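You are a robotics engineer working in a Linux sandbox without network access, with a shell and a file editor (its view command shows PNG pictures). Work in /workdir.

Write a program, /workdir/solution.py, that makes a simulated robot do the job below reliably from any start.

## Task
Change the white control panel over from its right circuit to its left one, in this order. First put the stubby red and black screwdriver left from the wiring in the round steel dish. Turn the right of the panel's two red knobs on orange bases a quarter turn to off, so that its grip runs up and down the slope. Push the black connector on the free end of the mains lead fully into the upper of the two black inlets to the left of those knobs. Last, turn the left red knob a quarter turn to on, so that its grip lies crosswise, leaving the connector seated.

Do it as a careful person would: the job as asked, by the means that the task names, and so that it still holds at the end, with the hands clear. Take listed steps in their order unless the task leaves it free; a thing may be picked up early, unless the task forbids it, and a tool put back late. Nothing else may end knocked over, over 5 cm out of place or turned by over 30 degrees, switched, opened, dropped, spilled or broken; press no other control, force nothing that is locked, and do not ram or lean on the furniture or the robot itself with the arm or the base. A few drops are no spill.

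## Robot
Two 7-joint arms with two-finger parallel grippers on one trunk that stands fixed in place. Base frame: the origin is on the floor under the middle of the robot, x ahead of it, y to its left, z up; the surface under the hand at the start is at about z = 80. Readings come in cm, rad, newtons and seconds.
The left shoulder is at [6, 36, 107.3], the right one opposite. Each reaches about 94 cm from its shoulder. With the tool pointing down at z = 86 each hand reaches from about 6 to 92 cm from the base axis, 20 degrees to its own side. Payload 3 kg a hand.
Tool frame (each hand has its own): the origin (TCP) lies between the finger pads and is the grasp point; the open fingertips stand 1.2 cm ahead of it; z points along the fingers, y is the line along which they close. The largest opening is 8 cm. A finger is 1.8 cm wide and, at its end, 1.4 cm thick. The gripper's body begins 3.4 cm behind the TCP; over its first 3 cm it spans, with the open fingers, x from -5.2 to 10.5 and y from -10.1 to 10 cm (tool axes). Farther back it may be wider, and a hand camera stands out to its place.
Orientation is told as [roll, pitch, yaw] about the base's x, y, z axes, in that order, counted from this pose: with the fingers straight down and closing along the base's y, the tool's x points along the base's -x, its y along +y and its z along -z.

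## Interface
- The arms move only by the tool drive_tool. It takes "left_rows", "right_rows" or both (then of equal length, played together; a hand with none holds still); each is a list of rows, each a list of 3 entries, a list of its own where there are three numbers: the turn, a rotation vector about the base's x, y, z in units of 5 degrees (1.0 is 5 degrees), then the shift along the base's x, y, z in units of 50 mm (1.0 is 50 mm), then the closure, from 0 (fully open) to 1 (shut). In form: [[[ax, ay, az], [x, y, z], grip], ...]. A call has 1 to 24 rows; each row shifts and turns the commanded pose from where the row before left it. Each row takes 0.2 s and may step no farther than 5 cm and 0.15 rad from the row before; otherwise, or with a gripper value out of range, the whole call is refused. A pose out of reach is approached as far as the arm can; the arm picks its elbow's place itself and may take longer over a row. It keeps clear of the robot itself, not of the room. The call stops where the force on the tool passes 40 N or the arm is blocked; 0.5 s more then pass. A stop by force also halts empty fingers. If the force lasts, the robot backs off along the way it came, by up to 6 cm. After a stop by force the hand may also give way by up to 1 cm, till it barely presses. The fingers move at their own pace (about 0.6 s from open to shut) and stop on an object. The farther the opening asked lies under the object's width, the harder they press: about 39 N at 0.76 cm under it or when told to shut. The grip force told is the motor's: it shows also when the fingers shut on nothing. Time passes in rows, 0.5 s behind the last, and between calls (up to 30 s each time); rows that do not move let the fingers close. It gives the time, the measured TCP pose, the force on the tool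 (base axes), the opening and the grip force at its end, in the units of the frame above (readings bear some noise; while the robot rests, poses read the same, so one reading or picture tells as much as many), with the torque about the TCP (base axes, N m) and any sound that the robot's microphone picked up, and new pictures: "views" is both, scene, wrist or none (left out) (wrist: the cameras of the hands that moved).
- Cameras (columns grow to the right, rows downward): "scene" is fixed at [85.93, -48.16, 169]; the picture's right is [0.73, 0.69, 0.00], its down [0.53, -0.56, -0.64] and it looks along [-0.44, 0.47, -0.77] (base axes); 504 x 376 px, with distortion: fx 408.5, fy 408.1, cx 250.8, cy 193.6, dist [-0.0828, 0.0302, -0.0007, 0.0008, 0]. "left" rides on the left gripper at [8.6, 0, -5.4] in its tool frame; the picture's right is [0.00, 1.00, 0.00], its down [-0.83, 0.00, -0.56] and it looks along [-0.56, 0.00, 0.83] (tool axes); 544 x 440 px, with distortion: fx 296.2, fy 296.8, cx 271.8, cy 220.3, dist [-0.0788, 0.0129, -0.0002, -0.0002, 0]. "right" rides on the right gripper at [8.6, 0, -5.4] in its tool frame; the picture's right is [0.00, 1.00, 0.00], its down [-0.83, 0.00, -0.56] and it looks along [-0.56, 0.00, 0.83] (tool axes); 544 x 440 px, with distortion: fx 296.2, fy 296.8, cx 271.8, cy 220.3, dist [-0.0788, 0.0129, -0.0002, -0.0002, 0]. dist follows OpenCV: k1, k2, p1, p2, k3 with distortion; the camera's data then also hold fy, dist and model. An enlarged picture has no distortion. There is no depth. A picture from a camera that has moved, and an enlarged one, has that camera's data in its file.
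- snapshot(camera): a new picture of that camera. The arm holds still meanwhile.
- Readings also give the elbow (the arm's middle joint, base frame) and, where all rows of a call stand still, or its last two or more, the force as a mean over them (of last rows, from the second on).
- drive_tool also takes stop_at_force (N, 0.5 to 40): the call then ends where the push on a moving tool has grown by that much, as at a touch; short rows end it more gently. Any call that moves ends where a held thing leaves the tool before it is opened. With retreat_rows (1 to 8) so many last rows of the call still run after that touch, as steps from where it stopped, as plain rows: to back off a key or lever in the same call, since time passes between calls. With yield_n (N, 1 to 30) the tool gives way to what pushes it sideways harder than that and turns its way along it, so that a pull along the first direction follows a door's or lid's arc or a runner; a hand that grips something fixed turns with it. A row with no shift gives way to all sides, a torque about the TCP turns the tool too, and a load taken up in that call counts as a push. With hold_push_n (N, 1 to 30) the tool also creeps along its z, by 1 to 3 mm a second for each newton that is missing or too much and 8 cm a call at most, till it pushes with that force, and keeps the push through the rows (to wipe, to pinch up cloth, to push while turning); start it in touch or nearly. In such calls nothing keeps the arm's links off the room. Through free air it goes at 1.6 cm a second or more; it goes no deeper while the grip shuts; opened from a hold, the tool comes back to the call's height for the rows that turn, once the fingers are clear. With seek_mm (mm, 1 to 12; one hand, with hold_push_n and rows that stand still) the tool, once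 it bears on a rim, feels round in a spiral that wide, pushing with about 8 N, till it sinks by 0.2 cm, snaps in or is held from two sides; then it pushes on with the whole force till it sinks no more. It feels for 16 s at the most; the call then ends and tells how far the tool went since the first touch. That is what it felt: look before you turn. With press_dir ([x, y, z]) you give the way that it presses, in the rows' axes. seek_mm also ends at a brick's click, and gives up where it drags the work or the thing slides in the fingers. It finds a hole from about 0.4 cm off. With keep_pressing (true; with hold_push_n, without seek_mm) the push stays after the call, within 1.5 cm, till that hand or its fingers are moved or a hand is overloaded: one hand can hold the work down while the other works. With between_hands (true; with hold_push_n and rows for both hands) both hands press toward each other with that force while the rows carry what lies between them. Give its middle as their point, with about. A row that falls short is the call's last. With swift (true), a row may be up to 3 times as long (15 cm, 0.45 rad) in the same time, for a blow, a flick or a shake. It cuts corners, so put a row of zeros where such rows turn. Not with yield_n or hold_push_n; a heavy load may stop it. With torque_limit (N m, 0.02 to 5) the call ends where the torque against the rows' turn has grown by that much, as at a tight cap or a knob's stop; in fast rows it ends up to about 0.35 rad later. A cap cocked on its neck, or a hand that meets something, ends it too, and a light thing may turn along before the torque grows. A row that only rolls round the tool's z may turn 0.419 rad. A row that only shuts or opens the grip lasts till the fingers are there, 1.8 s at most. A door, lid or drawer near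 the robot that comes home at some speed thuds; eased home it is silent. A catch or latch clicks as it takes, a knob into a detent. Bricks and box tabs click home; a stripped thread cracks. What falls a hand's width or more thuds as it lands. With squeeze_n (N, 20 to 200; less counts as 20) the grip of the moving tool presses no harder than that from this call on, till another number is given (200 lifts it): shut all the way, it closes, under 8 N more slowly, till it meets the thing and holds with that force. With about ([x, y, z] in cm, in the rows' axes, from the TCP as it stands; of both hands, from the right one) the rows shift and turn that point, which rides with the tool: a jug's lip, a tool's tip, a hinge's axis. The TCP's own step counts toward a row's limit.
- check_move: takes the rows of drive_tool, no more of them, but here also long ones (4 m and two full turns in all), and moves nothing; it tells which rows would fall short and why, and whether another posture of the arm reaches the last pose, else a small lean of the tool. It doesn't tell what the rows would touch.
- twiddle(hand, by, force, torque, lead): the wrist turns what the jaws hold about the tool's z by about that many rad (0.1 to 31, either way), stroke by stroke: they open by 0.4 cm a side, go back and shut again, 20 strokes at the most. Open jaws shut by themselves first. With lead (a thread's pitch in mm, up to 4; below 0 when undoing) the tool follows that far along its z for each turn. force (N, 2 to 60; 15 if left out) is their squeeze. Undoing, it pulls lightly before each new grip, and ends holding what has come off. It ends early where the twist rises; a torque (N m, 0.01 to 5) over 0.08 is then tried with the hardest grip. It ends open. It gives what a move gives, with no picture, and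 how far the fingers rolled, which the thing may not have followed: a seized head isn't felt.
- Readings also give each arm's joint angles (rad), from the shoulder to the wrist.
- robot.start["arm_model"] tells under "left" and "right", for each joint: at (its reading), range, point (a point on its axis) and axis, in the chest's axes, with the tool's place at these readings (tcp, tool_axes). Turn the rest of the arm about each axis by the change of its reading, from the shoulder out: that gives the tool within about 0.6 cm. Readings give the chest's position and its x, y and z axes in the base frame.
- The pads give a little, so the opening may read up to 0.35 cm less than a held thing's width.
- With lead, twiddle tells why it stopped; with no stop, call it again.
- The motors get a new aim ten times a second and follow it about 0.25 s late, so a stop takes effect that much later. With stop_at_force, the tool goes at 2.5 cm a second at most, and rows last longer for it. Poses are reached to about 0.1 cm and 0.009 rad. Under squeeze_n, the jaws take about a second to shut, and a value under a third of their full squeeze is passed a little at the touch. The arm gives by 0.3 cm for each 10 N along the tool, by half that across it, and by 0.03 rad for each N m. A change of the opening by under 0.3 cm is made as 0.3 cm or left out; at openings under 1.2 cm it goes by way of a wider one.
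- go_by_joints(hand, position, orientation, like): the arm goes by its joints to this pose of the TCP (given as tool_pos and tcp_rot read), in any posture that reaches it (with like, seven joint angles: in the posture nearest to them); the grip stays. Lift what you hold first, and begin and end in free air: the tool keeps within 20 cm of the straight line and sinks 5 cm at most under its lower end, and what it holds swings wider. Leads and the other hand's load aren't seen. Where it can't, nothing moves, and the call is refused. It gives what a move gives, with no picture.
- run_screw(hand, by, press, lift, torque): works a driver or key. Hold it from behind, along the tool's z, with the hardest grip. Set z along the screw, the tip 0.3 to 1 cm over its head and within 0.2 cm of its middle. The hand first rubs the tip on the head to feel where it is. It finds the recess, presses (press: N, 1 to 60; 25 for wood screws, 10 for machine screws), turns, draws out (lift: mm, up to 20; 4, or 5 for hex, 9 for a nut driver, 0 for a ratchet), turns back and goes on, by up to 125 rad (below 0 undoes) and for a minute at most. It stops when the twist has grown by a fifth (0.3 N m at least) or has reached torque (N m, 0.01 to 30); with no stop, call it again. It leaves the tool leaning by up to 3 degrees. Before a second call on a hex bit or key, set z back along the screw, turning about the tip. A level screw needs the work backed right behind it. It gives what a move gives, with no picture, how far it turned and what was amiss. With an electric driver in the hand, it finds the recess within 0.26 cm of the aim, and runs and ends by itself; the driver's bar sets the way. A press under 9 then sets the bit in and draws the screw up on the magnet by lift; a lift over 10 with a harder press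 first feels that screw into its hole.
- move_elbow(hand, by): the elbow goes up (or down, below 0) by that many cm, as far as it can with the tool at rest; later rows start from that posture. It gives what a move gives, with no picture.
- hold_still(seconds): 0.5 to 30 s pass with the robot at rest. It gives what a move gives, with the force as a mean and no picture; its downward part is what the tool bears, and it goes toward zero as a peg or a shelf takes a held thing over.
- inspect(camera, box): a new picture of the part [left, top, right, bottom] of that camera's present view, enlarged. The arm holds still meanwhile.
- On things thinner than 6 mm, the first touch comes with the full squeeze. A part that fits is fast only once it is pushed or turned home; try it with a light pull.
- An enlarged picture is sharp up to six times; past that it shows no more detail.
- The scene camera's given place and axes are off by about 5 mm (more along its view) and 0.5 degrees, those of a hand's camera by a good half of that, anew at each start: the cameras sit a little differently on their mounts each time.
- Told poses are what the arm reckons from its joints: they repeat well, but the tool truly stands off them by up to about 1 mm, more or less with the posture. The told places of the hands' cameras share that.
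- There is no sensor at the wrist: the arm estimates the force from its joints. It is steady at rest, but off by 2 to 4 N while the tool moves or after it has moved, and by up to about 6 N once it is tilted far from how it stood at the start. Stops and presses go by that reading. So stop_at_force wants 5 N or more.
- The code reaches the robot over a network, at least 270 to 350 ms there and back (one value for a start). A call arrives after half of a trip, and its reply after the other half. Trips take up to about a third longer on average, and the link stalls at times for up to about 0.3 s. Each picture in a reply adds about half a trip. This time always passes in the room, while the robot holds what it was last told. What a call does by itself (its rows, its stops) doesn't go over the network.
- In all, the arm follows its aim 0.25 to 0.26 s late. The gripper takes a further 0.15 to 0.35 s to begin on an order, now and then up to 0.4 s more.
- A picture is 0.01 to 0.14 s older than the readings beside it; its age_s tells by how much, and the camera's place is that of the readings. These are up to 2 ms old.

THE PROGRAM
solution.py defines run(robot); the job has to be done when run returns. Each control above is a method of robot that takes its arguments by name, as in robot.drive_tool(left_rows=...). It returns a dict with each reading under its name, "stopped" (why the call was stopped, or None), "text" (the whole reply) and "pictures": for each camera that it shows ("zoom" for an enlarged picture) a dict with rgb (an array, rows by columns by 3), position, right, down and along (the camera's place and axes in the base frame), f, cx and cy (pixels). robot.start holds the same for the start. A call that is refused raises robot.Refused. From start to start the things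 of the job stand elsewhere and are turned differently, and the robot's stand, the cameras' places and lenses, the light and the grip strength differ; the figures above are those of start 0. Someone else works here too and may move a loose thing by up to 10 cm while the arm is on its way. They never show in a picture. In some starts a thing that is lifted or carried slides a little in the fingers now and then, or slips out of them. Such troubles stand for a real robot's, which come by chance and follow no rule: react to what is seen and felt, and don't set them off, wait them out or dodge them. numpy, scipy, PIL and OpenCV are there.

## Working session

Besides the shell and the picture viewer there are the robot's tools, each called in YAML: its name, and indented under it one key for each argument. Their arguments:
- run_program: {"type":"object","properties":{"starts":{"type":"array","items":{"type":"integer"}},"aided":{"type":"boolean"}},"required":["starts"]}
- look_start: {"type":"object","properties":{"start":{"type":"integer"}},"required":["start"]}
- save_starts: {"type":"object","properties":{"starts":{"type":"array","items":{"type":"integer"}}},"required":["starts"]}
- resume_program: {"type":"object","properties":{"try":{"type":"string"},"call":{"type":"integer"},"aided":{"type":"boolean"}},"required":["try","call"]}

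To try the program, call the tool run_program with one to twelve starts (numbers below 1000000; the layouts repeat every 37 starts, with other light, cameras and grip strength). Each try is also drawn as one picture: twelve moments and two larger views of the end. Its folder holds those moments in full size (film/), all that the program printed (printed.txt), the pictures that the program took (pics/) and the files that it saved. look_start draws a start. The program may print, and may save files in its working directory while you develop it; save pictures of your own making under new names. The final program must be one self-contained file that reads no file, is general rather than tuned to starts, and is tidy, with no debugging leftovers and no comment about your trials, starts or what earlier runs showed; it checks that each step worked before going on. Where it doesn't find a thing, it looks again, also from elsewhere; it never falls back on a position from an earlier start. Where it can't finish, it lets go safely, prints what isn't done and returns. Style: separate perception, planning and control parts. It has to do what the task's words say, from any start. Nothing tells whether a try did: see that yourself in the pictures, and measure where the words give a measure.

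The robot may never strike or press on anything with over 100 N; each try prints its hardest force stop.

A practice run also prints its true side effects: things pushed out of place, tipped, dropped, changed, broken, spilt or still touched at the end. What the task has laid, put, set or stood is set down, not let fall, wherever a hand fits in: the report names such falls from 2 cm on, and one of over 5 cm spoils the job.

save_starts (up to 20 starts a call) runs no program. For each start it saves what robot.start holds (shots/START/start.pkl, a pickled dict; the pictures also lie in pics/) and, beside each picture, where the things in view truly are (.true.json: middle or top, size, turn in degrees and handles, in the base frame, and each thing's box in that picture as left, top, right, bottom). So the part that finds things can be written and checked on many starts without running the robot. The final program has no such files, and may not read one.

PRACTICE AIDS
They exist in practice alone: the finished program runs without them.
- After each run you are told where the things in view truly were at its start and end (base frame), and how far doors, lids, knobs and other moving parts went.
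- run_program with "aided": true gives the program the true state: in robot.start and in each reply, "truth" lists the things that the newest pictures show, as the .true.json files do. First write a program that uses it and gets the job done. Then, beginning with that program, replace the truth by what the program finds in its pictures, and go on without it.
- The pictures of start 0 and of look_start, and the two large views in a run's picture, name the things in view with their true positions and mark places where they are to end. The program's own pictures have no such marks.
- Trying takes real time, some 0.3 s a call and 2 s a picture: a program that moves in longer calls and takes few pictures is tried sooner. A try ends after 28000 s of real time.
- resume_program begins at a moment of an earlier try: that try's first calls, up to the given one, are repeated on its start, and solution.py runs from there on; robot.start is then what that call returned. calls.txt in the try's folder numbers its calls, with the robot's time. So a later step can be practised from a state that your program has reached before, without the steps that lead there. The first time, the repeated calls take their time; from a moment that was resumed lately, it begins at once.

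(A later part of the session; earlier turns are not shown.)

```bash
cd /workdir; mkdir -p viz; python3 -c "
import cv2,numpy as np
for k in range(0,37,9):
    ims=[]
    for s in range(k,min(k+9,37)):
        im=cv2.imread(f'shots/{s}/pics/000_scene.png'); cv2.putText(im,str(s),(5,20),0,0.7,(0,255,255),2); ims.append(im)
    while len(ims)<9: ims.append(np.zeros_like(ims[0]))
    cv2.imwrite(f'viz/scene{k}.png',np.vstack([np.hstack(ims[i:i+3]) for i in (0,3,6)]))
"
```

```text
(no output)
```

View /workdir/viz/scene0.png

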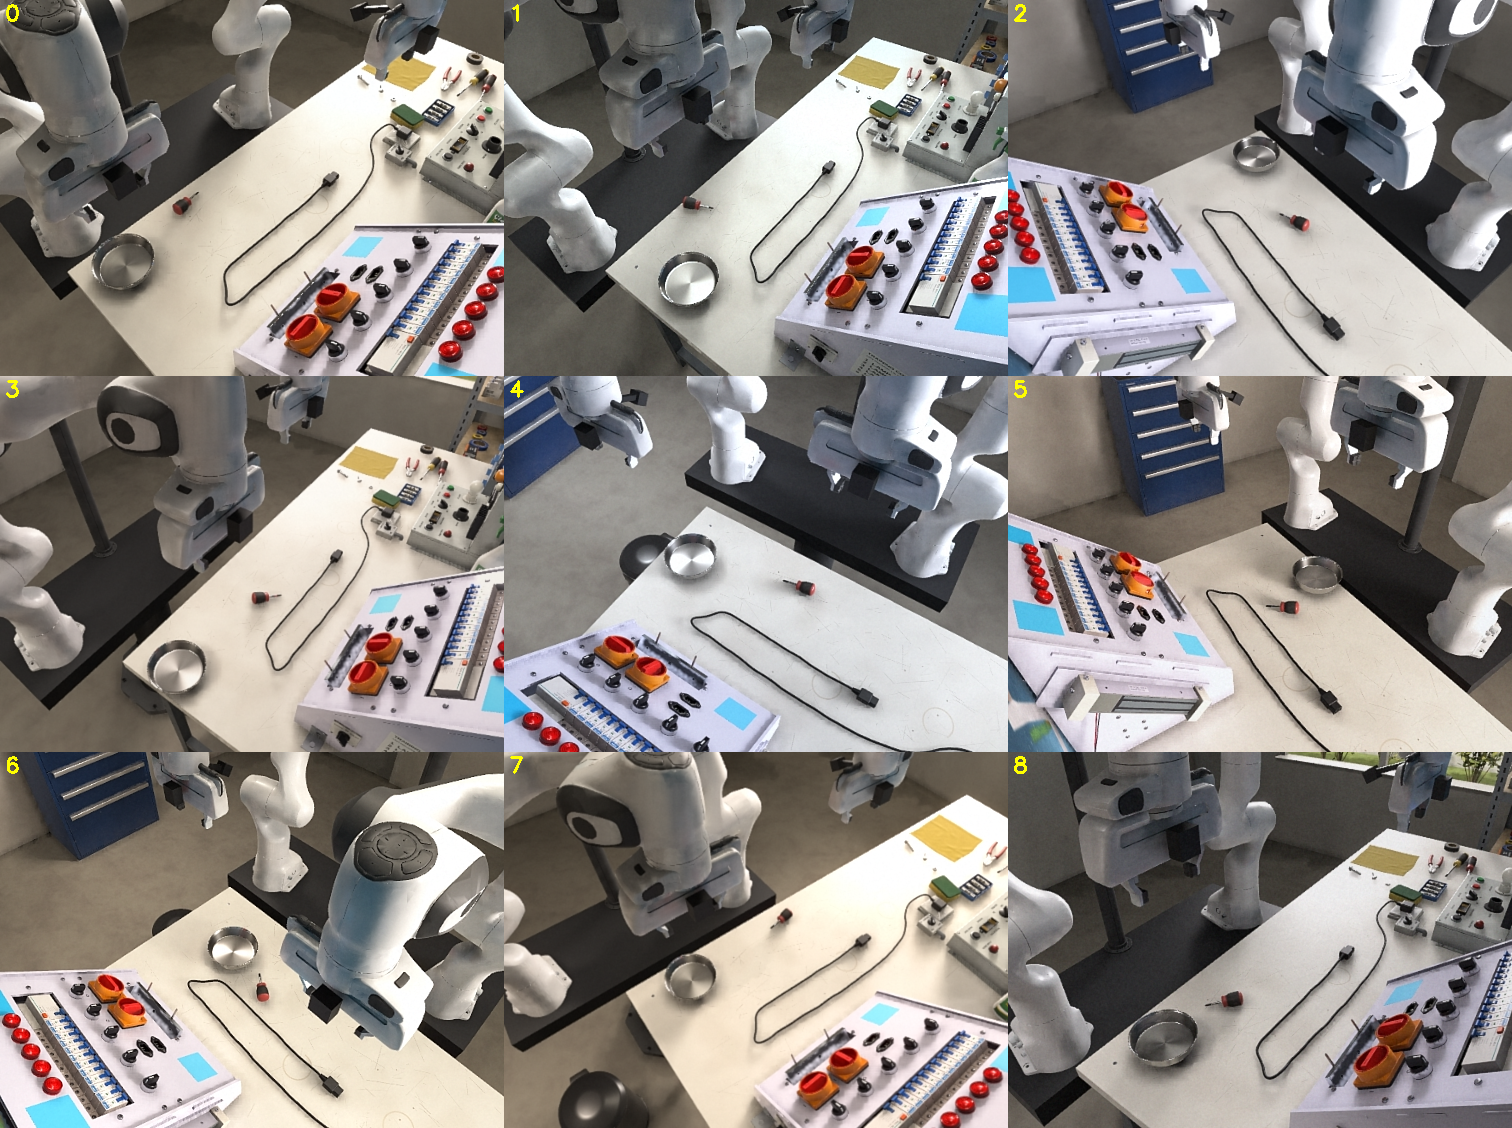

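View /workdir/viz/scene9.png

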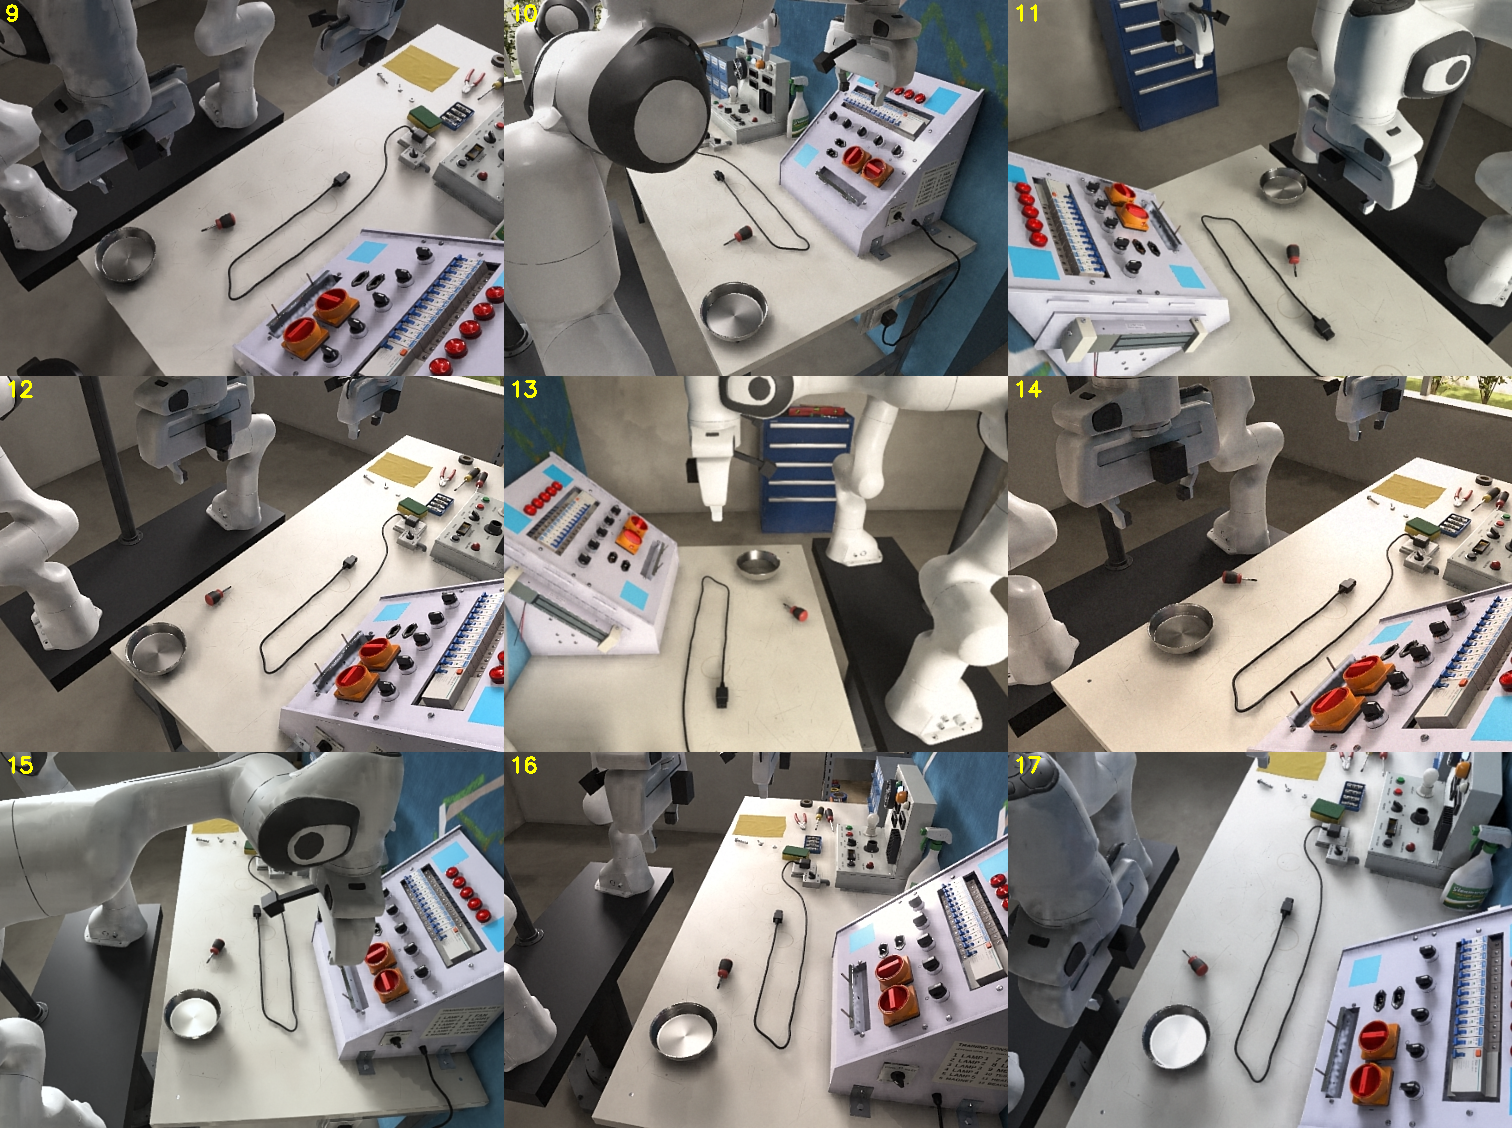

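View /workdir/viz/scene18.png

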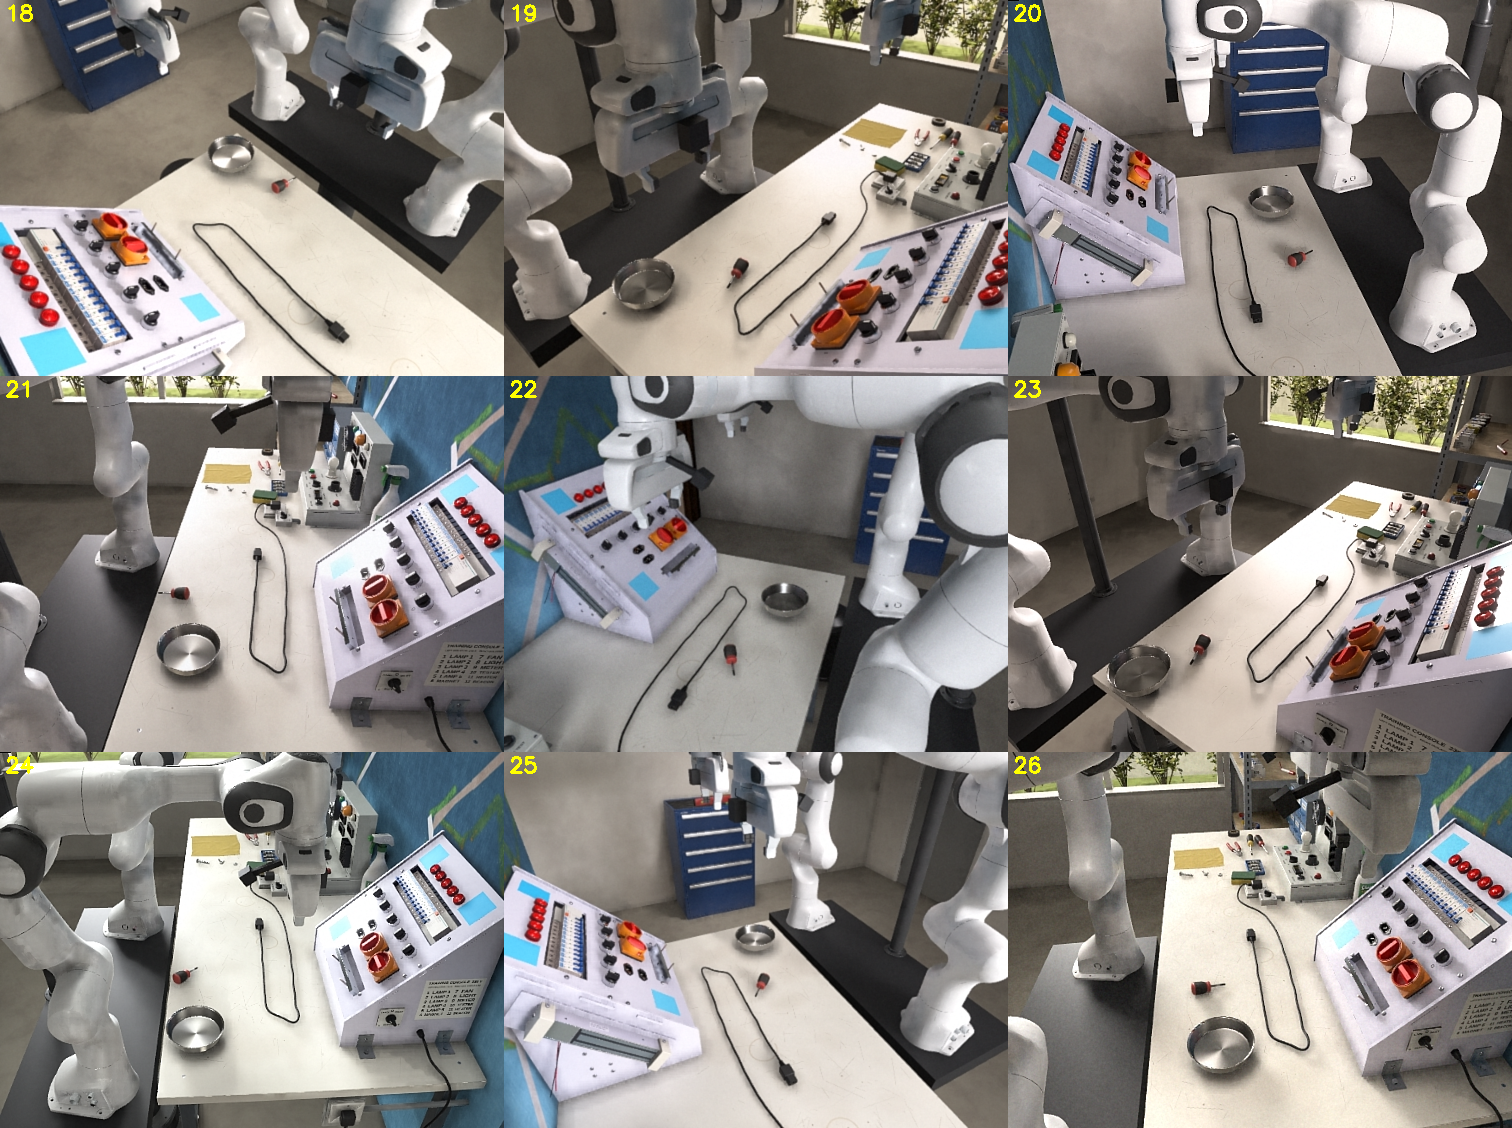

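```bash
cd /workdir; python3 -c "
import cv2,numpy as np
ims=[]
for s in [0,2,16,7,3,8]:
    im=cv2.imread(f'shots/{s}/pics/000_left.png'); cv2.putText(im,str(s),(5,20),0,0.7,(0,255,255),2); ims.append(im)
cv2.imwrite(f'viz/left.png',np.vstack([np.hstack(ims[i:i+3]) for i in (0,3)]))
"
```

```text
(no output)
```

View /workdir/viz/left.png

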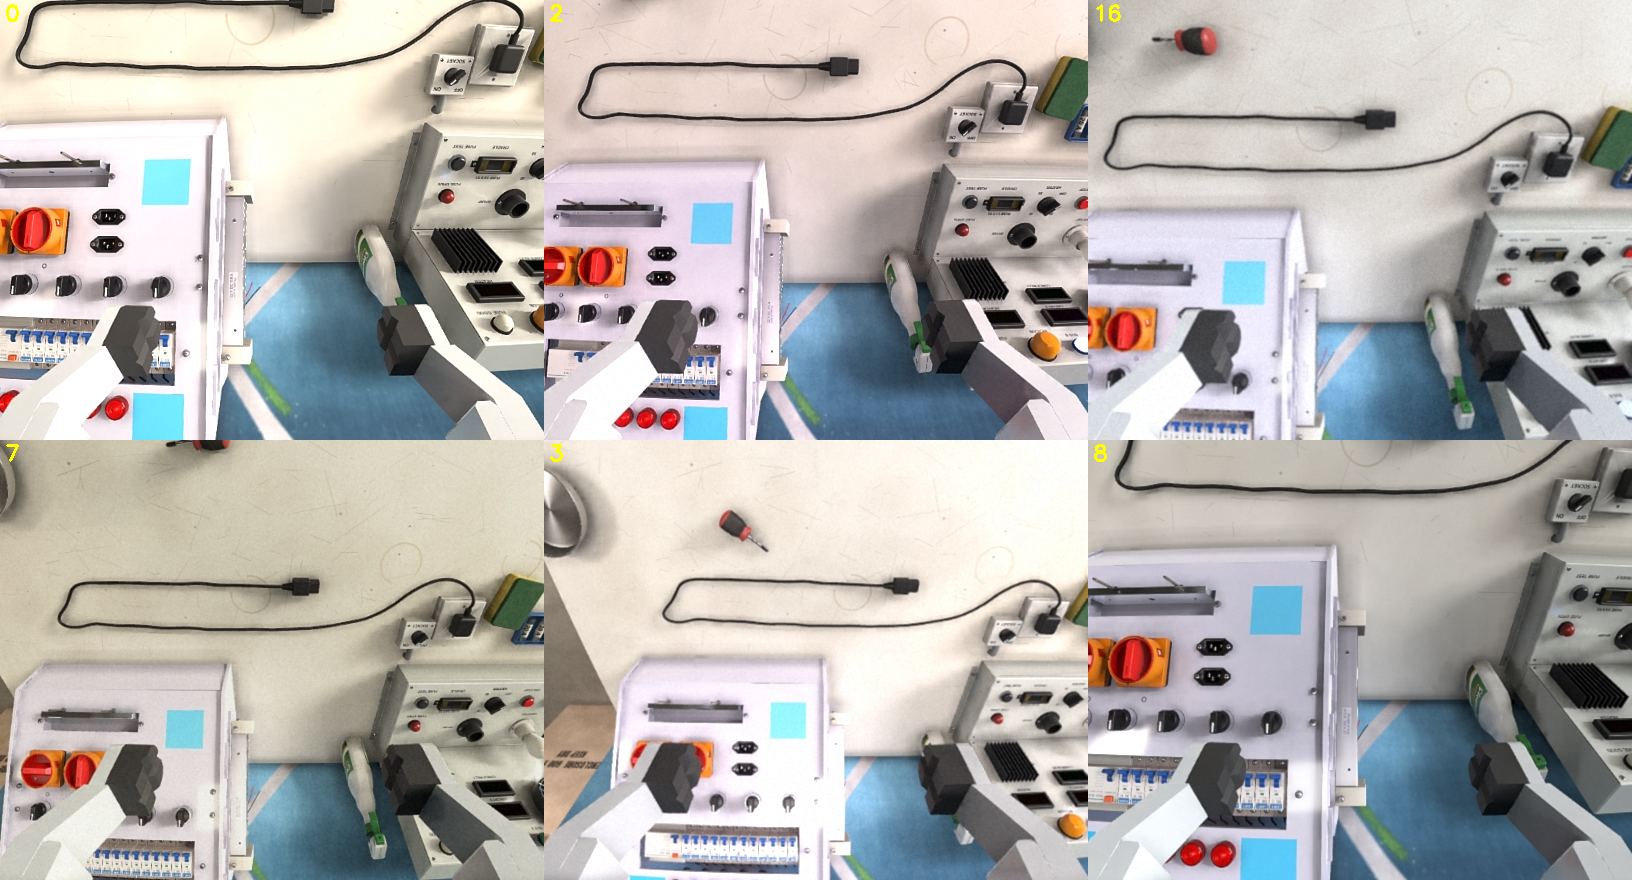

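```bash
cd /workdir; mkdir -p dev; cat > dev/base.py <<'E'
import numpy as np, cv2, pickle
from scipy.spatial.transform import Rotation as Rot
R0=np.diag([-1.,1.,-1.])
CAM_P=np.array([8.6,0,-5.4]); 
_a=np.array([-0.563,0,0.8264]); _r=np.array([0,1.,0]); _d=np.cross(_a,_r)
CAM_R=np.column_stack([_r,_d,_a])
def unit(v):
    v=np.asarray(v,float); return v/np.linalg.norm(v)
def frame(z,y):
    z=unit(z); y=np.asarray(y,float); y=unit(y-z*(y@z)); return np.column_stack([np.cross(y,z),y,z])
def cam_pose(target,along,right,dist):
    a=unit(along); r=np.asarray(right,float); r=unit(r-a*(r@a)); C=np.column_stack([r,np.cross(a,r),a])
    R=C@CAM_R.T
    return np.asarray(target)-a*dist-R@CAM_P,R
class Bot:
    def __init__(s,robot):
        s.r=robot; s.last=robot.start; s.grip={'left':0.,'right':0.}; s.n=0
        for h in s.grip:
            if s.last[h+'_width']<7.5: s.grip[h]=1.0
    def pose(s,h):
        return np.array(s.last[h+'_tool_pos']),Rot.from_euler('xyz',s.last[h+'_tcp_rot']).as_matrix()@R0
    def rows(s,h,p,R,step=4.,turn=.13,grip=None):
        p0,Ra=s.pose(h); g=s.grip[h] if grip is None else grip
        d=np.asarray(p)-p0; w=Rot.from_matrix(R@Ra.T).as_rotvec()
        n=max(1,int(np.ceil(max(np.linalg.norm(d)/step,np.linalg.norm(w)/turn))))
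        return [[list(np.degrees(w)/5/n),list(d/5/n),g]]*n
    def drive(s,h,rows,**k):
        s.last=s.r.drive_tool(**{h+'_rows':rows},**k); s.grip[h]=rows[-1][2]
        if s.last['stopped']: print('STOP',s.last['stopped'])
        return s.last
    def move(s,h,p,R=None,step=4.,turn=.13,grip=None,**k):
        if R is None: R=s.pose(h)[1]
        rows=s.rows(h,p,R,step,turn,grip)
        for i in range(0,len(rows),24):
            s.drive(h,rows[i:i+24],**k)
            if s.last['stopped']: break
        q,Q=s.pose(h)
        print(h,'at',q,'err',np.round(q-p,2),round(np.linalg.norm(Rot.from_matrix(R@Q.T).as_rotvec()),3),'F',s.last[h+'_ft_force'],'J',s.last[h+'_joint angles'])
    def setgrip(s,h,g,**k):
        s.drive(h,[[[0,0,0],[0,0,0],g]]*2,**k); print('grip',s.last[h+'_width'],s.last[h+'_grasp_force'])
    def save(s,name,pic):
        cv2.imwrite(name+'.png',pic['rgb'][...,::-1]); pickle.dump((pic,{k:v for k,v in s.last.items() if k!='pictures'}),open(name+'.pkl','wb'))
    def snap(s,cam,name):
        r=s.r.snapshot(camera=cam); s.save(name,r['pictures'][cam]); return r['pictures'][cam]
    def zoom(s,cam,box,name):
        r=s.r.inspect(camera=cam,box=[int(b) for b in box]); s.save(name,r['pictures']['zoom']); return r['pictures']['zoom']
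    def truth(s):
        return {t['name']:t for t in s.r.start['truth']['things']} if isinstance(s.r.start['truth'],dict) else {t['name']:t for t in s.r.start['truth']}
E
cat > dev/e1.py <<'E'
def run(robot):
    b=Bot(robot); T=b.truth()
    inl=np.array(T['upper power inlet']['centre']); con=np.array(T['mains lead connector']['centre'])
    n=unit([.69,0,-.72])
    p,R=cam_pose(inl,n,[0,1,0],22); b.move('left',p,R)
    print(b.last['text'])
    b.snap('left','a_inlet'); z=b.zoom('left',[212,160,332,260],'a_inlet_z'); print({k:(v if k!='rgb' else v.shape) for k,v in z.items()})
    p,R=cam_pose(inl+[-3,-14,1],n,[0,1,0],24); b.move('left',p,R)
    b.snap('left','b_knob'); b.zoom('left',[162,130,382,310],'b_knob_z')
    b.move('left',[52,24,115],R0)
    p,R=cam_pose(con,[0.1,0,-1],[0,1,0],18); b.move('left',p,R)
    b.snap('left','c_con'); b.zoom('left',[192,160,352,280],'c_con_z')
    p,R=cam_pose(con+[0,3,0],[0,-.85,-.5],[1,0,0],22); b.move('left',p+[0,0,8],R); b.move('left',p,R)
    b.snap('left','d_con'); b.zoom('left',[222,170,322,260],'d_con_z')
    b.move('left',[50,10,110],R0)
    p,R=cam_pose([50,10,115],[0,1,-.3],[-1,0,0],42); b.move('right',p,R)
    b.snap('right','e_hand')
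    b.snap('scene','f_scene')
E
cat dev/base.py dev/e1.py > solution.py
```

```text
(no output)
```

run_program:
  starts: [0]
  aided: true

```text
start 0: the program ran to its end; ended at 30 s after 18 calls; force stops 0; side effects: none; picture: runs/004_start0/film.png
truly, at the start (base frame, cm): stubby screwdriver middle [24.4, -9.1, 81.6], turned 99.0 degrees; steel parts dish middle [28.9, -32.8, 82.1], turned 91.0 degrees; right isolator knob middle [74.1, -22.6, 100.6], turned to 90.0 degrees (shut 0.0, open 90.0); mains lead connector middle [47.8, 24.4, 81.0], turned 0.0 degrees; upper power inlet middle [77.4, -4.9, 99.6], turned -90.0 degrees; left isolator knob middle [74.0, -14.3, 100.6], turned to 0.0 degrees (shut 0.0, open 90.0); first selector knob middle [80.0, 3.6, 105.3], turned to 0.0 degrees (shut 0.0, open 45.0); first breaker switch middle [85.2, 4.4, 109.5], turned to -0.0 degrees (shut 0.0, open 76.0); second breaker switch middle [85.2, 2.6, 109.5], turned to -0.0 degrees (shut 0.0, open 76.0); third breaker switch middle [85.2, 0.8, 109.5], turned to -0.0 degrees (shut 0.0, open 76.0); fourth breaker switch middle [85.2, -1.0, 109.5], turned to -0.0 degrees (shut 0.0, open 76.0); second selector knob middle [80.0, -3.1, 105.3], turned to 0.0 degrees (shut 0.0, open 45.0); fifth breaker switch middle [85.2, -2.8, 109.5], turned to -0.0 degrees (shut 0.0, open 76.0); sixth breaker switch middle [85.2, -4.6, 109.5], turned to -0.0 degrees (shut 0.0, open 76.0); seventh breaker switch middle [85.2, -6.4, 109.5], turned to -0.0 degrees (shut 0.0, open 76.0); fifth selector knob middle [80.0, -23.2, 105.3], turned to 0.0 degrees (shut 0.0, open 45.0)
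truly, at the end (base frame, cm): stubby screwdriver middle [24.4, -9.1, 81.6], turned 99.0 degrees; steel parts dish middle [28.9, -32.8, 82.1], turned 91.0 degrees; right isolator knob middle [74.1, -22.6, 100.6], turned to 90.0 degrees (shut 0.0, open 90.0); mains lead connector middle [47.8, 24.4, 81.0], turned 0.0 degrees; upper power inlet middle [77.4, -4.9, 99.6], turned -90.0 degrees; left isolator knob middle [74.0, -14.3, 100.6], turned to 0.0 degrees (shut 0.0, open 90.0); mains lead middle [51.9, 11.6, 80.5]; first selector knob middle [80.0, 3.6, 105.3], turned to 0.0 degrees (shut 0.0, open 45.0); second selector knob middle [80.0, -3.1, 105.3], turned to 0.0 degrees (shut 0.0, open 45.0); first breaker switch middle [85.2, 4.4, 109.5], turned to -0.0 degrees (shut 0.0, open 76.0); second breaker switch middle [85.2, 2.6, 109.5], turned to -0.0 degrees (shut 0.0, open 76.0); steel armature plate middle [68.6, -15.1, 92.0], turned -90.0 degrees; third selector knob middle [80.0, -9.8, 105.3], turned to 0.0 degrees (shut 0.0, open 45.0); third breaker switch middle [85.2, 0.8, 109.5], turned to -0.0 degrees (shut 0.0, open 76.0); fourth breaker switch middle [85.2, -1.0, 109.5], turned to -0.0 degrees (shut 0.0, open 76.0); fifth breaker switch middle [85.2, -2.8, 109.5], turned to -0.0 degrees (shut 0.0, open 76.0)
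truly, parts that move: right isolator knob turns from 0 (shut) to 90 (open) degrees: 90 at the start, 90 to 90 on the way, 90 at the end; left isolator knob turns from 0 (shut) to 90 (open) degrees: 0 at the start, 0 to 0 on the way, 0 at the end; first selector knob turns from 0 (shut) to 45 (open) degrees: 0 at the start, 0 to 0 on the way, 0 at the end; first breaker switch turns from 0 (shut) to 76 (open) degrees: -0 at the start, -0 to -0 on the way, -0 at the end; second breaker switch turns from 0 (shut) to 76 (open) degrees: -0 at the start, -0 to -0 on the way, -0 at the end; third breaker switch turns from 0 (shut) to 76 (open) degrees: -0 at the start, -0 to -0 on the way, -0 at the end; fourth breaker switch turns from 0 (shut) to 76 (open) degrees: -0 at the start, -0 to -0 on the way, -0 at the end; second selector knob turns from 0 (shut) to 45 (open) degrees: 0 at the start, 0 to 0 on the way, 0 at the end
left at [ 71.63  -4.77 111.58] err [0.08 0.13 0.  ] 0.003 F [-0.7, 0.7, -0.6] J [0.492, 0.702, 0.15, 0.967, -0.195, 1.342, 0.634]
clock: 3.2
left_tool_pos: [71.63, -4.77, 111.58]
left_tcp_rot: [0.0, -0.168, 0.002]
left_ft_force: [-0.7, 0.7, -0.6]
left_ft_torque: [-0.09, -0.06, -0.06]
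left_width: 8.01
left_grasp_force: 0.0
left_joint angles: [0.492, 0.702, 0.15, 0.967, -0.195, 1.342, 0.634]
left_elbow: [28.89, 22.29, 126.19]
right_tool_pos: [44.7, -34.13, 122.3]
right_tcp_rot: [0.0, 0.002, 0.0]
right_ft_force: [1.5, -1.3, 0.2]
right_ft_torque: [0.31, -0.04, 0.0]
right_width: 8.01
right_grasp_force: 0.1
right_joint angles: [0.03, -0.538, 0.014, 2.21, 0.007, 1.471, 0.042]
right_elbow: [-3.11, -36.2, 138.69]
left joints allow a turn about the tool's z of: [4.363, -1.571]
chest position: [0.0, -0.02, 107.31]
chest axes: [[1.0, 0.0, 0.0], [0.0, 1.0, 0.0001], [0.0, -0.0001, 1.0]]
{'position': array([ 62.22,  -4.67, 115.46]), 'right': array([-1.1e-03,  1.0e+00, -8.0e-04]), 'down': array([0.7212, 0.0014, 0.6927]), 'along': array([ 6.927e-01,  2.000e-04, -7.212e-01]), 'f': 1303.8, 'cx': 270.9, 'cy': 266.4, 'age_s': 0.12, 'rgb': (442, 544, 3)}
left at [ 69.52 -11.11 112.65] err [ 2.35  7.79 -1.37] 0.003 F [-0.3, 0.3, -0.3] J [0.635, 1.005, 0.12, 0.396, -0.208, 1.607, 0.674]
left at [ 51.98  23.95 114.86] err [-0.02 -0.05 -0.14] 0.006 F [-0.7, 0.5, 0.3] J [0.237, -0.265, 0.019, 2.161, 0.002, 1.244, 0.25]
left at [51.02 24.34 90.05] err [ 0.04 -0.06 -0.01] 0.005 F [0.7, -0.4, 1.4] J [0.213, 0.281, 0.002, 2.129, 0.11, 1.227, 0.15]
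left at [47.79 36.21 99.09] err [-0.01 -0.07  0.15] 0.008 F [0.6, 0.2, 1.3] J [0.115, -0.239, -0.265, 2.562, 0.478, 0.932, -2.03]
left at [47.76 36.3  90.86] err [-0.04  0.02 -0.08] 0.008 F [0.1, 0.3, 0.5] J [0.152, -0.045, -0.276, 2.599, 0.641, 0.756, -2.197]
left at [ 50.01  10.07 110.02] err [0.01 0.07 0.02] 0.005 F [0.5, 1.2, 0.8] J [0.106, -0.143, 0.41, 2.143, 0.058, 1.133, 0.49]
right at [ 50.02 -20.12 128.29] err [ 0.02  0.03 -0.  ] 0.0 F [1.2, -1.2, 1.1] J [0.562, -0.407, -0.379, 2.051, 0.531, 1.353, -1.456]
```

```bash
cd /workdir; ls runs/004_start0 runs/004_start0/*/ | head -70; cat > dev/mont.py <<'E'
import sys,cv2,numpy as np
out=sys.argv[1]; cols=int(sys.argv[2]); ims=[cv2.imread(f) for f in sys.argv[3:]]
H=max(i.shape[0] for i in ims); W=max(i.shape[1] for i in ims)
rows=(len(ims)+cols-1)//cols
M=np.zeros((rows*H,cols*W,3),np.uint8)
for k,i in enumerate(ims):
    M[k//cols*H:k//cols*H+i.shape[0],k%cols*W:k%cols*W+i.shape[1]]=i
cv2.imwrite(out,M)
E
cd runs/004_start0; python3 ../../dev/mont.py ../../viz/m.png 3 a_inlet.png a_inlet_z.png b_knob_z.png c_con_z.png d_con_z.png e_hand.png
```

```text
runs/004_start0:
a_inlet.pkl
a_inlet.png
a_inlet_z.pkl
a_inlet_z.png
b_knob.pkl
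b_knob.png
b_knob_z.pkl
b_knob_z.png
c_con.pkl
c_con.png
c_con_z.pkl
c_con_z.png
calls.txt
d_con.pkl
d_con.png
d_con_z.pkl
d_con_z.png
e_hand.pkl
e_hand.png
f_scene.pkl
f_scene.png
film
film.png
pics
printed.txt
solution.py

runs/004_start0/film/:
00_0s.png
01_6s.png
02_6s.png
03_11s.png
04_11s.png
05_19s.png
06_19s.png
07_25s.png
08_25s.png
09_30s.png
10_30s.png
11_30s.png

runs/004_start0/pics/:
000_left.json
000_left.png
000_right.json
000_right.png
000_scene.json
000_scene.png
002_left.json
002_left.png
003_zoom.json
003_zoom.png
006_left.json
006_left.png
007_zoom.json
007_zoom.png
011_left.json
011_left.png
012_zoom.json
012_zoom.png
016_left.json
016_left.png
017_zoom.json
017_zoom.png
021_right.json
021_right.png
022_scene.json
022_scene.png
```

View /workdir/viz/m.png

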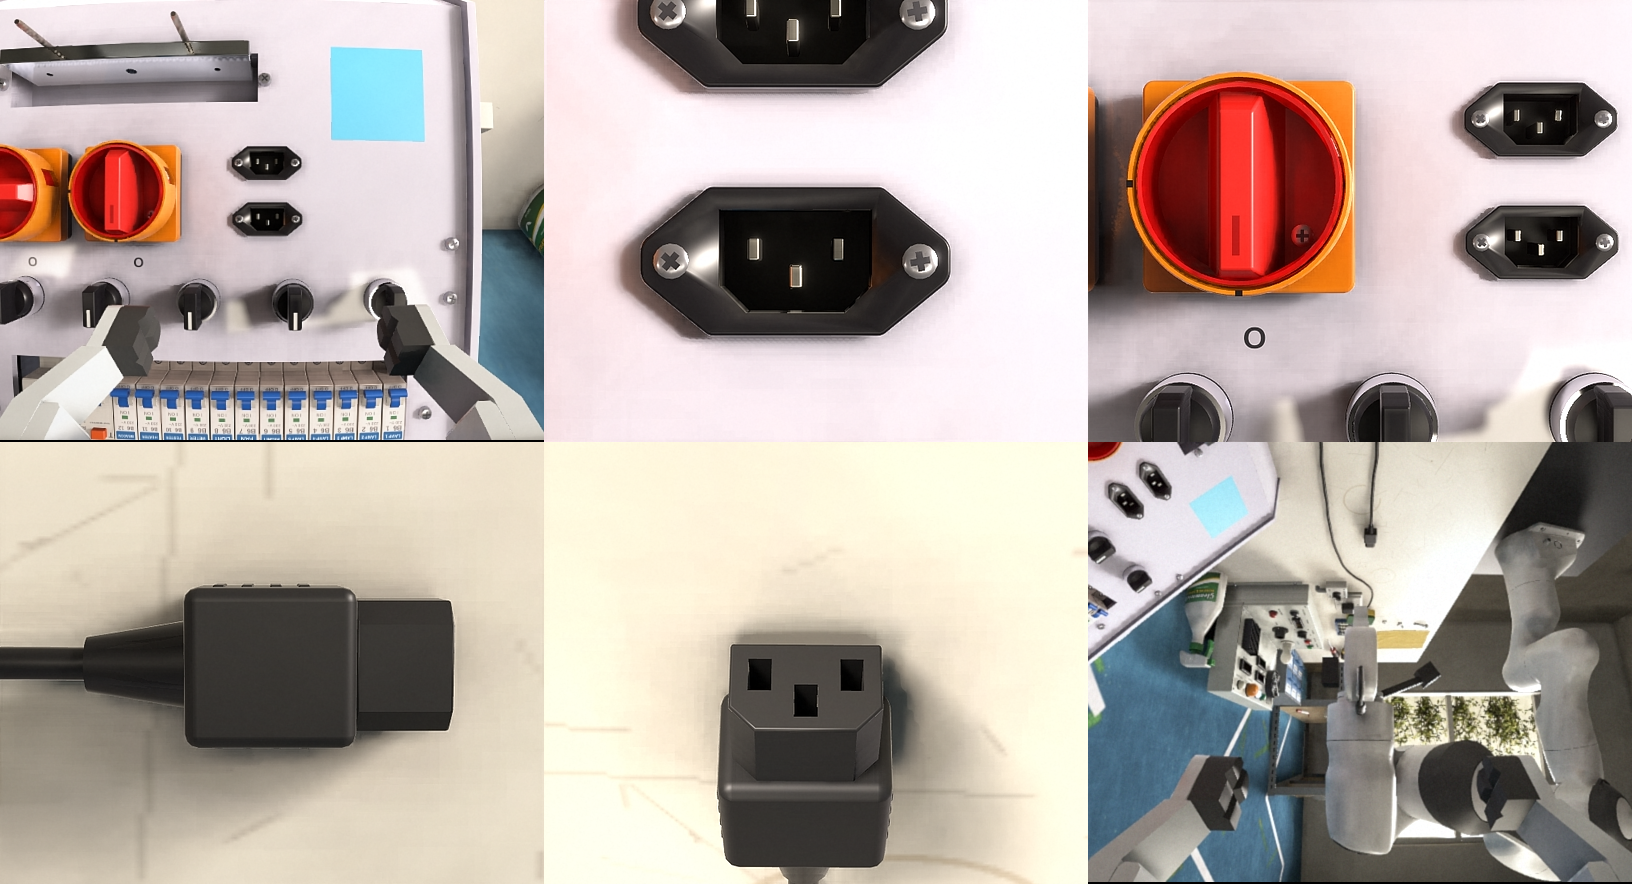

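```bash
cd /workdir; cat > dev/e2.py <<'E'
def run(robot):
    b=Bot(robot); T=b.truth()
    inl=np.array(T['upper power inlet']['centre']); con=np.array(T['mains lead connector']['centre'])
    n=unit([.69,0,-.72]); u=unit([.72,0,.69])
    b.move('left',[45,16,108],R0)
    p,R=cam_pose([45,16,113],[0,1,0],[-1,0,0],45); b.move('right',p,R)
    b.snap('right','h0'); b.zoom('right',[172,140,372,300],'h0z'); b.zoom('right',[122,100,422,340],'h0y')
    b.move('left',[45,16,108],Rot.from_euler('z',-90,degrees=True).as_matrix()@R0)
    b.zoom('right',[172,140,372,300],'h1z')
    b.setgrip('left',0.65)
    b.zoom('right',[222,150,322,230],'h2z')
    b.setgrip('left',0)
    b.move('left',[45,16,108],Rot.from_euler('z',90,degrees=True).as_matrix()@R0)
    b.zoom('right',[172,140,372,300],'h3z')
    b.move('right',[45,-34,122],R0)
    b.move('left',[45,26,122],R0)
    p,R=cam_pose(inl+[-2,-3,2]+2*u,[.2,-1,-.2],u,32); b.move('left',p,R)
    b.snap('left','p0'); b.zoom('left',[152,130,392,310],'p0z')
    b.move('left',[45,26,122],R0)
    kn=np.array(T['right isolator knob']['centre'])
    b.move('right',[55,-40,122],R0)
    p,R=cam_pose(kn,[.15,1,-.15],-u,26); b.move('right',p,R)
    b.snap('right','p1'); b.zoom('right',[172,140,372,300],'p1z')
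E
cat dev/base.py dev/e2.py > solution.py
```

```text
(no output)
```

run_program:
  starts: [0]
  aided: true

```text
start 0: the program ran to its end; ended at 40 s after 23 calls; force stops 0; side effects: none; picture: runs/005_start0/film.png
truly, at the start (base frame, cm): stubby screwdriver middle [24.4, -9.1, 81.6], turned 99.0 degrees; steel parts dish middle [28.9, -32.8, 82.1], turned 91.0 degrees; right isolator knob middle [74.1, -22.6, 100.6], turned to 90.0 degrees (shut 0.0, open 90.0); mains lead connector middle [47.8, 24.4, 81.0], turned 0.0 degrees; upper power inlet middle [77.4, -4.9, 99.6], turned -90.0 degrees; left isolator knob middle [74.0, -14.3, 100.6], turned to 0.0 degrees (shut 0.0, open 90.0); first selector knob middle [80.0, 3.6, 105.3], turned to 0.0 degrees (shut 0.0, open 45.0); first breaker switch middle [85.2, 4.4, 109.5], turned to -0.0 degrees (shut 0.0, open 76.0); second breaker switch middle [85.2, 2.6, 109.5], turned to -0.0 degrees (shut 0.0, open 76.0); third breaker switch middle [85.2, 0.8, 109.5], turned to -0.0 degrees (shut 0.0, open 76.0); fourth breaker switch middle [85.2, -1.0, 109.5], turned to -0.0 degrees (shut 0.0, open 76.0); second selector knob middle [80.0, -3.1, 105.3], turned to 0.0 degrees (shut 0.0, open 45.0); fifth breaker switch middle [85.2, -2.8, 109.5], turned to -0.0 degrees (shut 0.0, open 76.0); sixth breaker switch middle [85.2, -4.6, 109.5], turned to -0.0 degrees (shut 0.0, open 76.0); seventh breaker switch middle [85.2, -6.4, 109.5], turned to -0.0 degrees (shut 0.0, open 76.0); fifth selector knob middle [80.0, -23.2, 105.3], turned to 0.0 degrees (shut 0.0, open 45.0)
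truly, at the end (base frame, cm): stubby screwdriver middle [24.4, -9.1, 81.6], turned 99.0 degrees; steel parts dish middle [28.9, -32.8, 82.1], turned 91.0 degrees; right isolator knob middle [74.1, -22.6, 100.6], turned to 90.0 degrees (shut 0.0, open 90.0); mains lead connector middle [47.8, 24.4, 81.0], turned 0.0 degrees; upper power inlet middle [77.4, -4.9, 99.6], turned -90.0 degrees; left isolator knob middle [74.0, -14.3, 100.6], turned to 0.0 degrees (shut 0.0, open 90.0); supply changeover knob middle [76.0, -32.1, 90.5], turned to -45.0 degrees (shut -45.0, open 45.0); fifth selector knob middle [80.0, -23.2, 105.3], turned to 0.0 degrees (shut 0.0, open 45.0); fourth selector knob middle [80.0, -16.5, 105.3], turned to 0.0 degrees (shut 0.0, open 45.0); earth leakage switch middle [85.2, -17.5, 109.5], turned to -0.0 degrees (shut 0.0, open 76.0); steel armature plate middle [68.6, -15.1, 92.0], turned -90.0 degrees; twelfth breaker switch middle [85.2, -15.4, 109.5], turned to -0.0 degrees (shut 0.0, open 76.0); orange earth leakage test button middle [87.8, -17.4, 111.6], slid to -0.0 (shut 0.0, open 0.2); eleventh breaker switch middle [85.2, -13.6, 109.5], turned to -0.0 degrees (shut 0.0, open 76.0); third selector knob middle [80.0, -9.8, 105.3], turned to 0.0 degrees (shut 0.0, open 45.0); tenth breaker switch middle [85.2, -11.8, 109.5], turned to -0.0 degrees (shut 0.0, open 76.0)
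truly, parts that move: right isolator knob turns from 0 (shut) to 90 (open) degrees: 90 at the start, 90 to 90 on the way, 90 at the end; left isolator knob turns from 0 (shut) to 90 (open) degrees: 0 at the start, 0 to 0 on the way, 0 at the end; first selector knob turns from 0 (shut) to 45 (open) degrees: 0 at the start, 0 to 0 on the way, 0 at the end; first breaker switch turns from 0 (shut) to 76 (open) degrees: -0 at the start, -0 to -0 on the way, -0 at the end; second breaker switch turns from 0 (shut) to 76 (open) degrees: -0 at the start, -0 to -0 on the way, -0 at the end; third breaker switch turns from 0 (shut) to 76 (open) degrees: -0 at the start, -0 to -0 on the way, -0 at the end; fourth breaker switch turns from 0 (shut) to 76 (open) degrees: -0 at the start, -0 to -0 on the way, -0 at the end; second selector knob turns from 0 (shut) to 45 (open) degrees: 0 at the start, 0 to 0 on the way, 0 at the end
left at [ 45.03  16.03 107.91] err [ 0.03  0.03 -0.09] 0.002 F [-1.0, 0.2, 0.7] J [0.298, -0.34, 0.164, 2.409, 0.061, 1.07, 0.424]
right at [ 44.9  -19.72 116.99] err [-0.1  -0.02 -0.08] 0.004 F [0.5, -2.3, 1.9] J [0.805, -0.656, -0.635, 2.531, 0.688, 1.014, -1.674]
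left at [ 45.03  16.   108.01] err [0.03 0.   0.01] 0.006 F [-0.6, 0.6, 0.6] J [0.508, -0.335, -0.031, 2.405, -0.012, 1.073, -1.093]
grip 2.76 0.0
grip 8.01 0.1
left at [ 45.04  16.06 107.99] err [ 0.04  0.06 -0.01] 0.007 F [-0.4, 0.9, 0.0] J [1.768, -0.845, -1.084, 2.353, -0.74, 1.344, -3.641]
right at [ 44.92 -34.06 122.04] err [-0.08 -0.06  0.04] 0.005 F [-0.5, -0.5, -0.2] J [0.026, -0.531, 0.016, 2.211, 0.012, 1.461, 0.04]
left at [ 44.96  18.33 111.39] err [ -0.04  -7.67 -10.61] 1.201 F [0.0, 0.0, -0.3] J [2.3, -1.721, -0.895, 2.229, -1.248, 2.189, -3.643]
left at [ 44.86  18.25 111.37] err [-24.91   5.42   1.19] 3.058 F [-0.3, 0.4, 0.0] J [2.302, -1.719, -0.897, 2.229, -1.246, 2.19, -3.648]
left at [ 44.87  18.29 111.47] err [ -0.13  -7.71 -10.53] 1.192 F [-0.3, 0.2, -0.3] J [2.304, -1.717, -0.895, 2.227, -1.244, 2.19, -3.648]
right at [ 54.9  -39.98 122.05] err [-0.1   0.02  0.05] 0.003 F [0.4, -1.5, 0.6] J [-0.012, -0.223, -0.061, 1.934, -0.016, 1.431, -0.068]
right at [ 68.81 -38.05 105.98] err [-0.09  0.04  0.06] 0.005 F [0.6, -3.2, 2.6] J [0.302, 0.18, -0.546, 2.077, 1.4, 1.016, -3.002]
```

```bash
cd /workdir/runs/005_start0; python3 ../../dev/mont.py ../../viz/m.png 3 h0z.png h0y.png h1z.png h2z.png h3z.png p1z.png; python3 -c "
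import pickle
for n in ['h0z','h1z','h2z','p1z']:
    p,l=pickle.load(open(n+'.pkl','rb')); print(n,{k:(v if k!='rgb' else v.shape) for k,v in p.items()}, l['left_tool_pos'])
"
```

```text
h0z {'position': array([ 44.7 , -29.09, 112.85]), 'right': array([-1.0e+00,  3.5e-03, -7.0e-04]), 'down': array([-7.0e-04, -1.2e-03,  1.0e+00]), 'along': array([0.0035, 1.    , 0.0012]), 'f': 793.5, 'cx': 271.3, 'cy': 221.5, 'age_s': 0.108, 'rgb': (442, 544, 3)} [45.03, 16.04, 108.0]
h1z {'position': array([ 44.7 , -29.09, 112.85]), 'right': array([-1.0e+00,  3.4e-03, -7.0e-04]), 'down': array([-7.0e-04, -1.2e-03,  1.0e+00]), 'along': array([0.0034, 1.    , 0.0012]), 'f': 793.5, 'cx': 271.3, 'cy': 221.5, 'age_s': 0.136, 'rgb': (442, 544, 3)} [45.03, 16.0, 108.01]
h2z {'position': array([ 44.71, -29.09, 112.85]), 'right': array([-1.0e+00,  3.4e-03, -7.0e-04]), 'down': array([-7.0e-04, -1.2e-03,  1.0e+00]), 'along': array([0.0034, 1.    , 0.0012]), 'f': 1600.4, 'cx': 270.9, 'cy': 385.2, 'age_s': 0.109, 'rgb': (442, 544, 3)} [45.04, 16.02, 108.01]
p1z {'position': array([ 70.08, -48.09, 104.38]), 'right': array([-0.718 ,  0.0056, -0.696 ]), 'down': array([-0.6803,  0.2058,  0.7035]), 'along': array([ 0.1472,  0.9785, -0.1439]), 'f': 793.5, 'cx': 271.3, 'cy': 221.5, 'age_s': 0.122, 'rgb': (442, 544, 3)} [44.83, 18.26, 111.52]
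```

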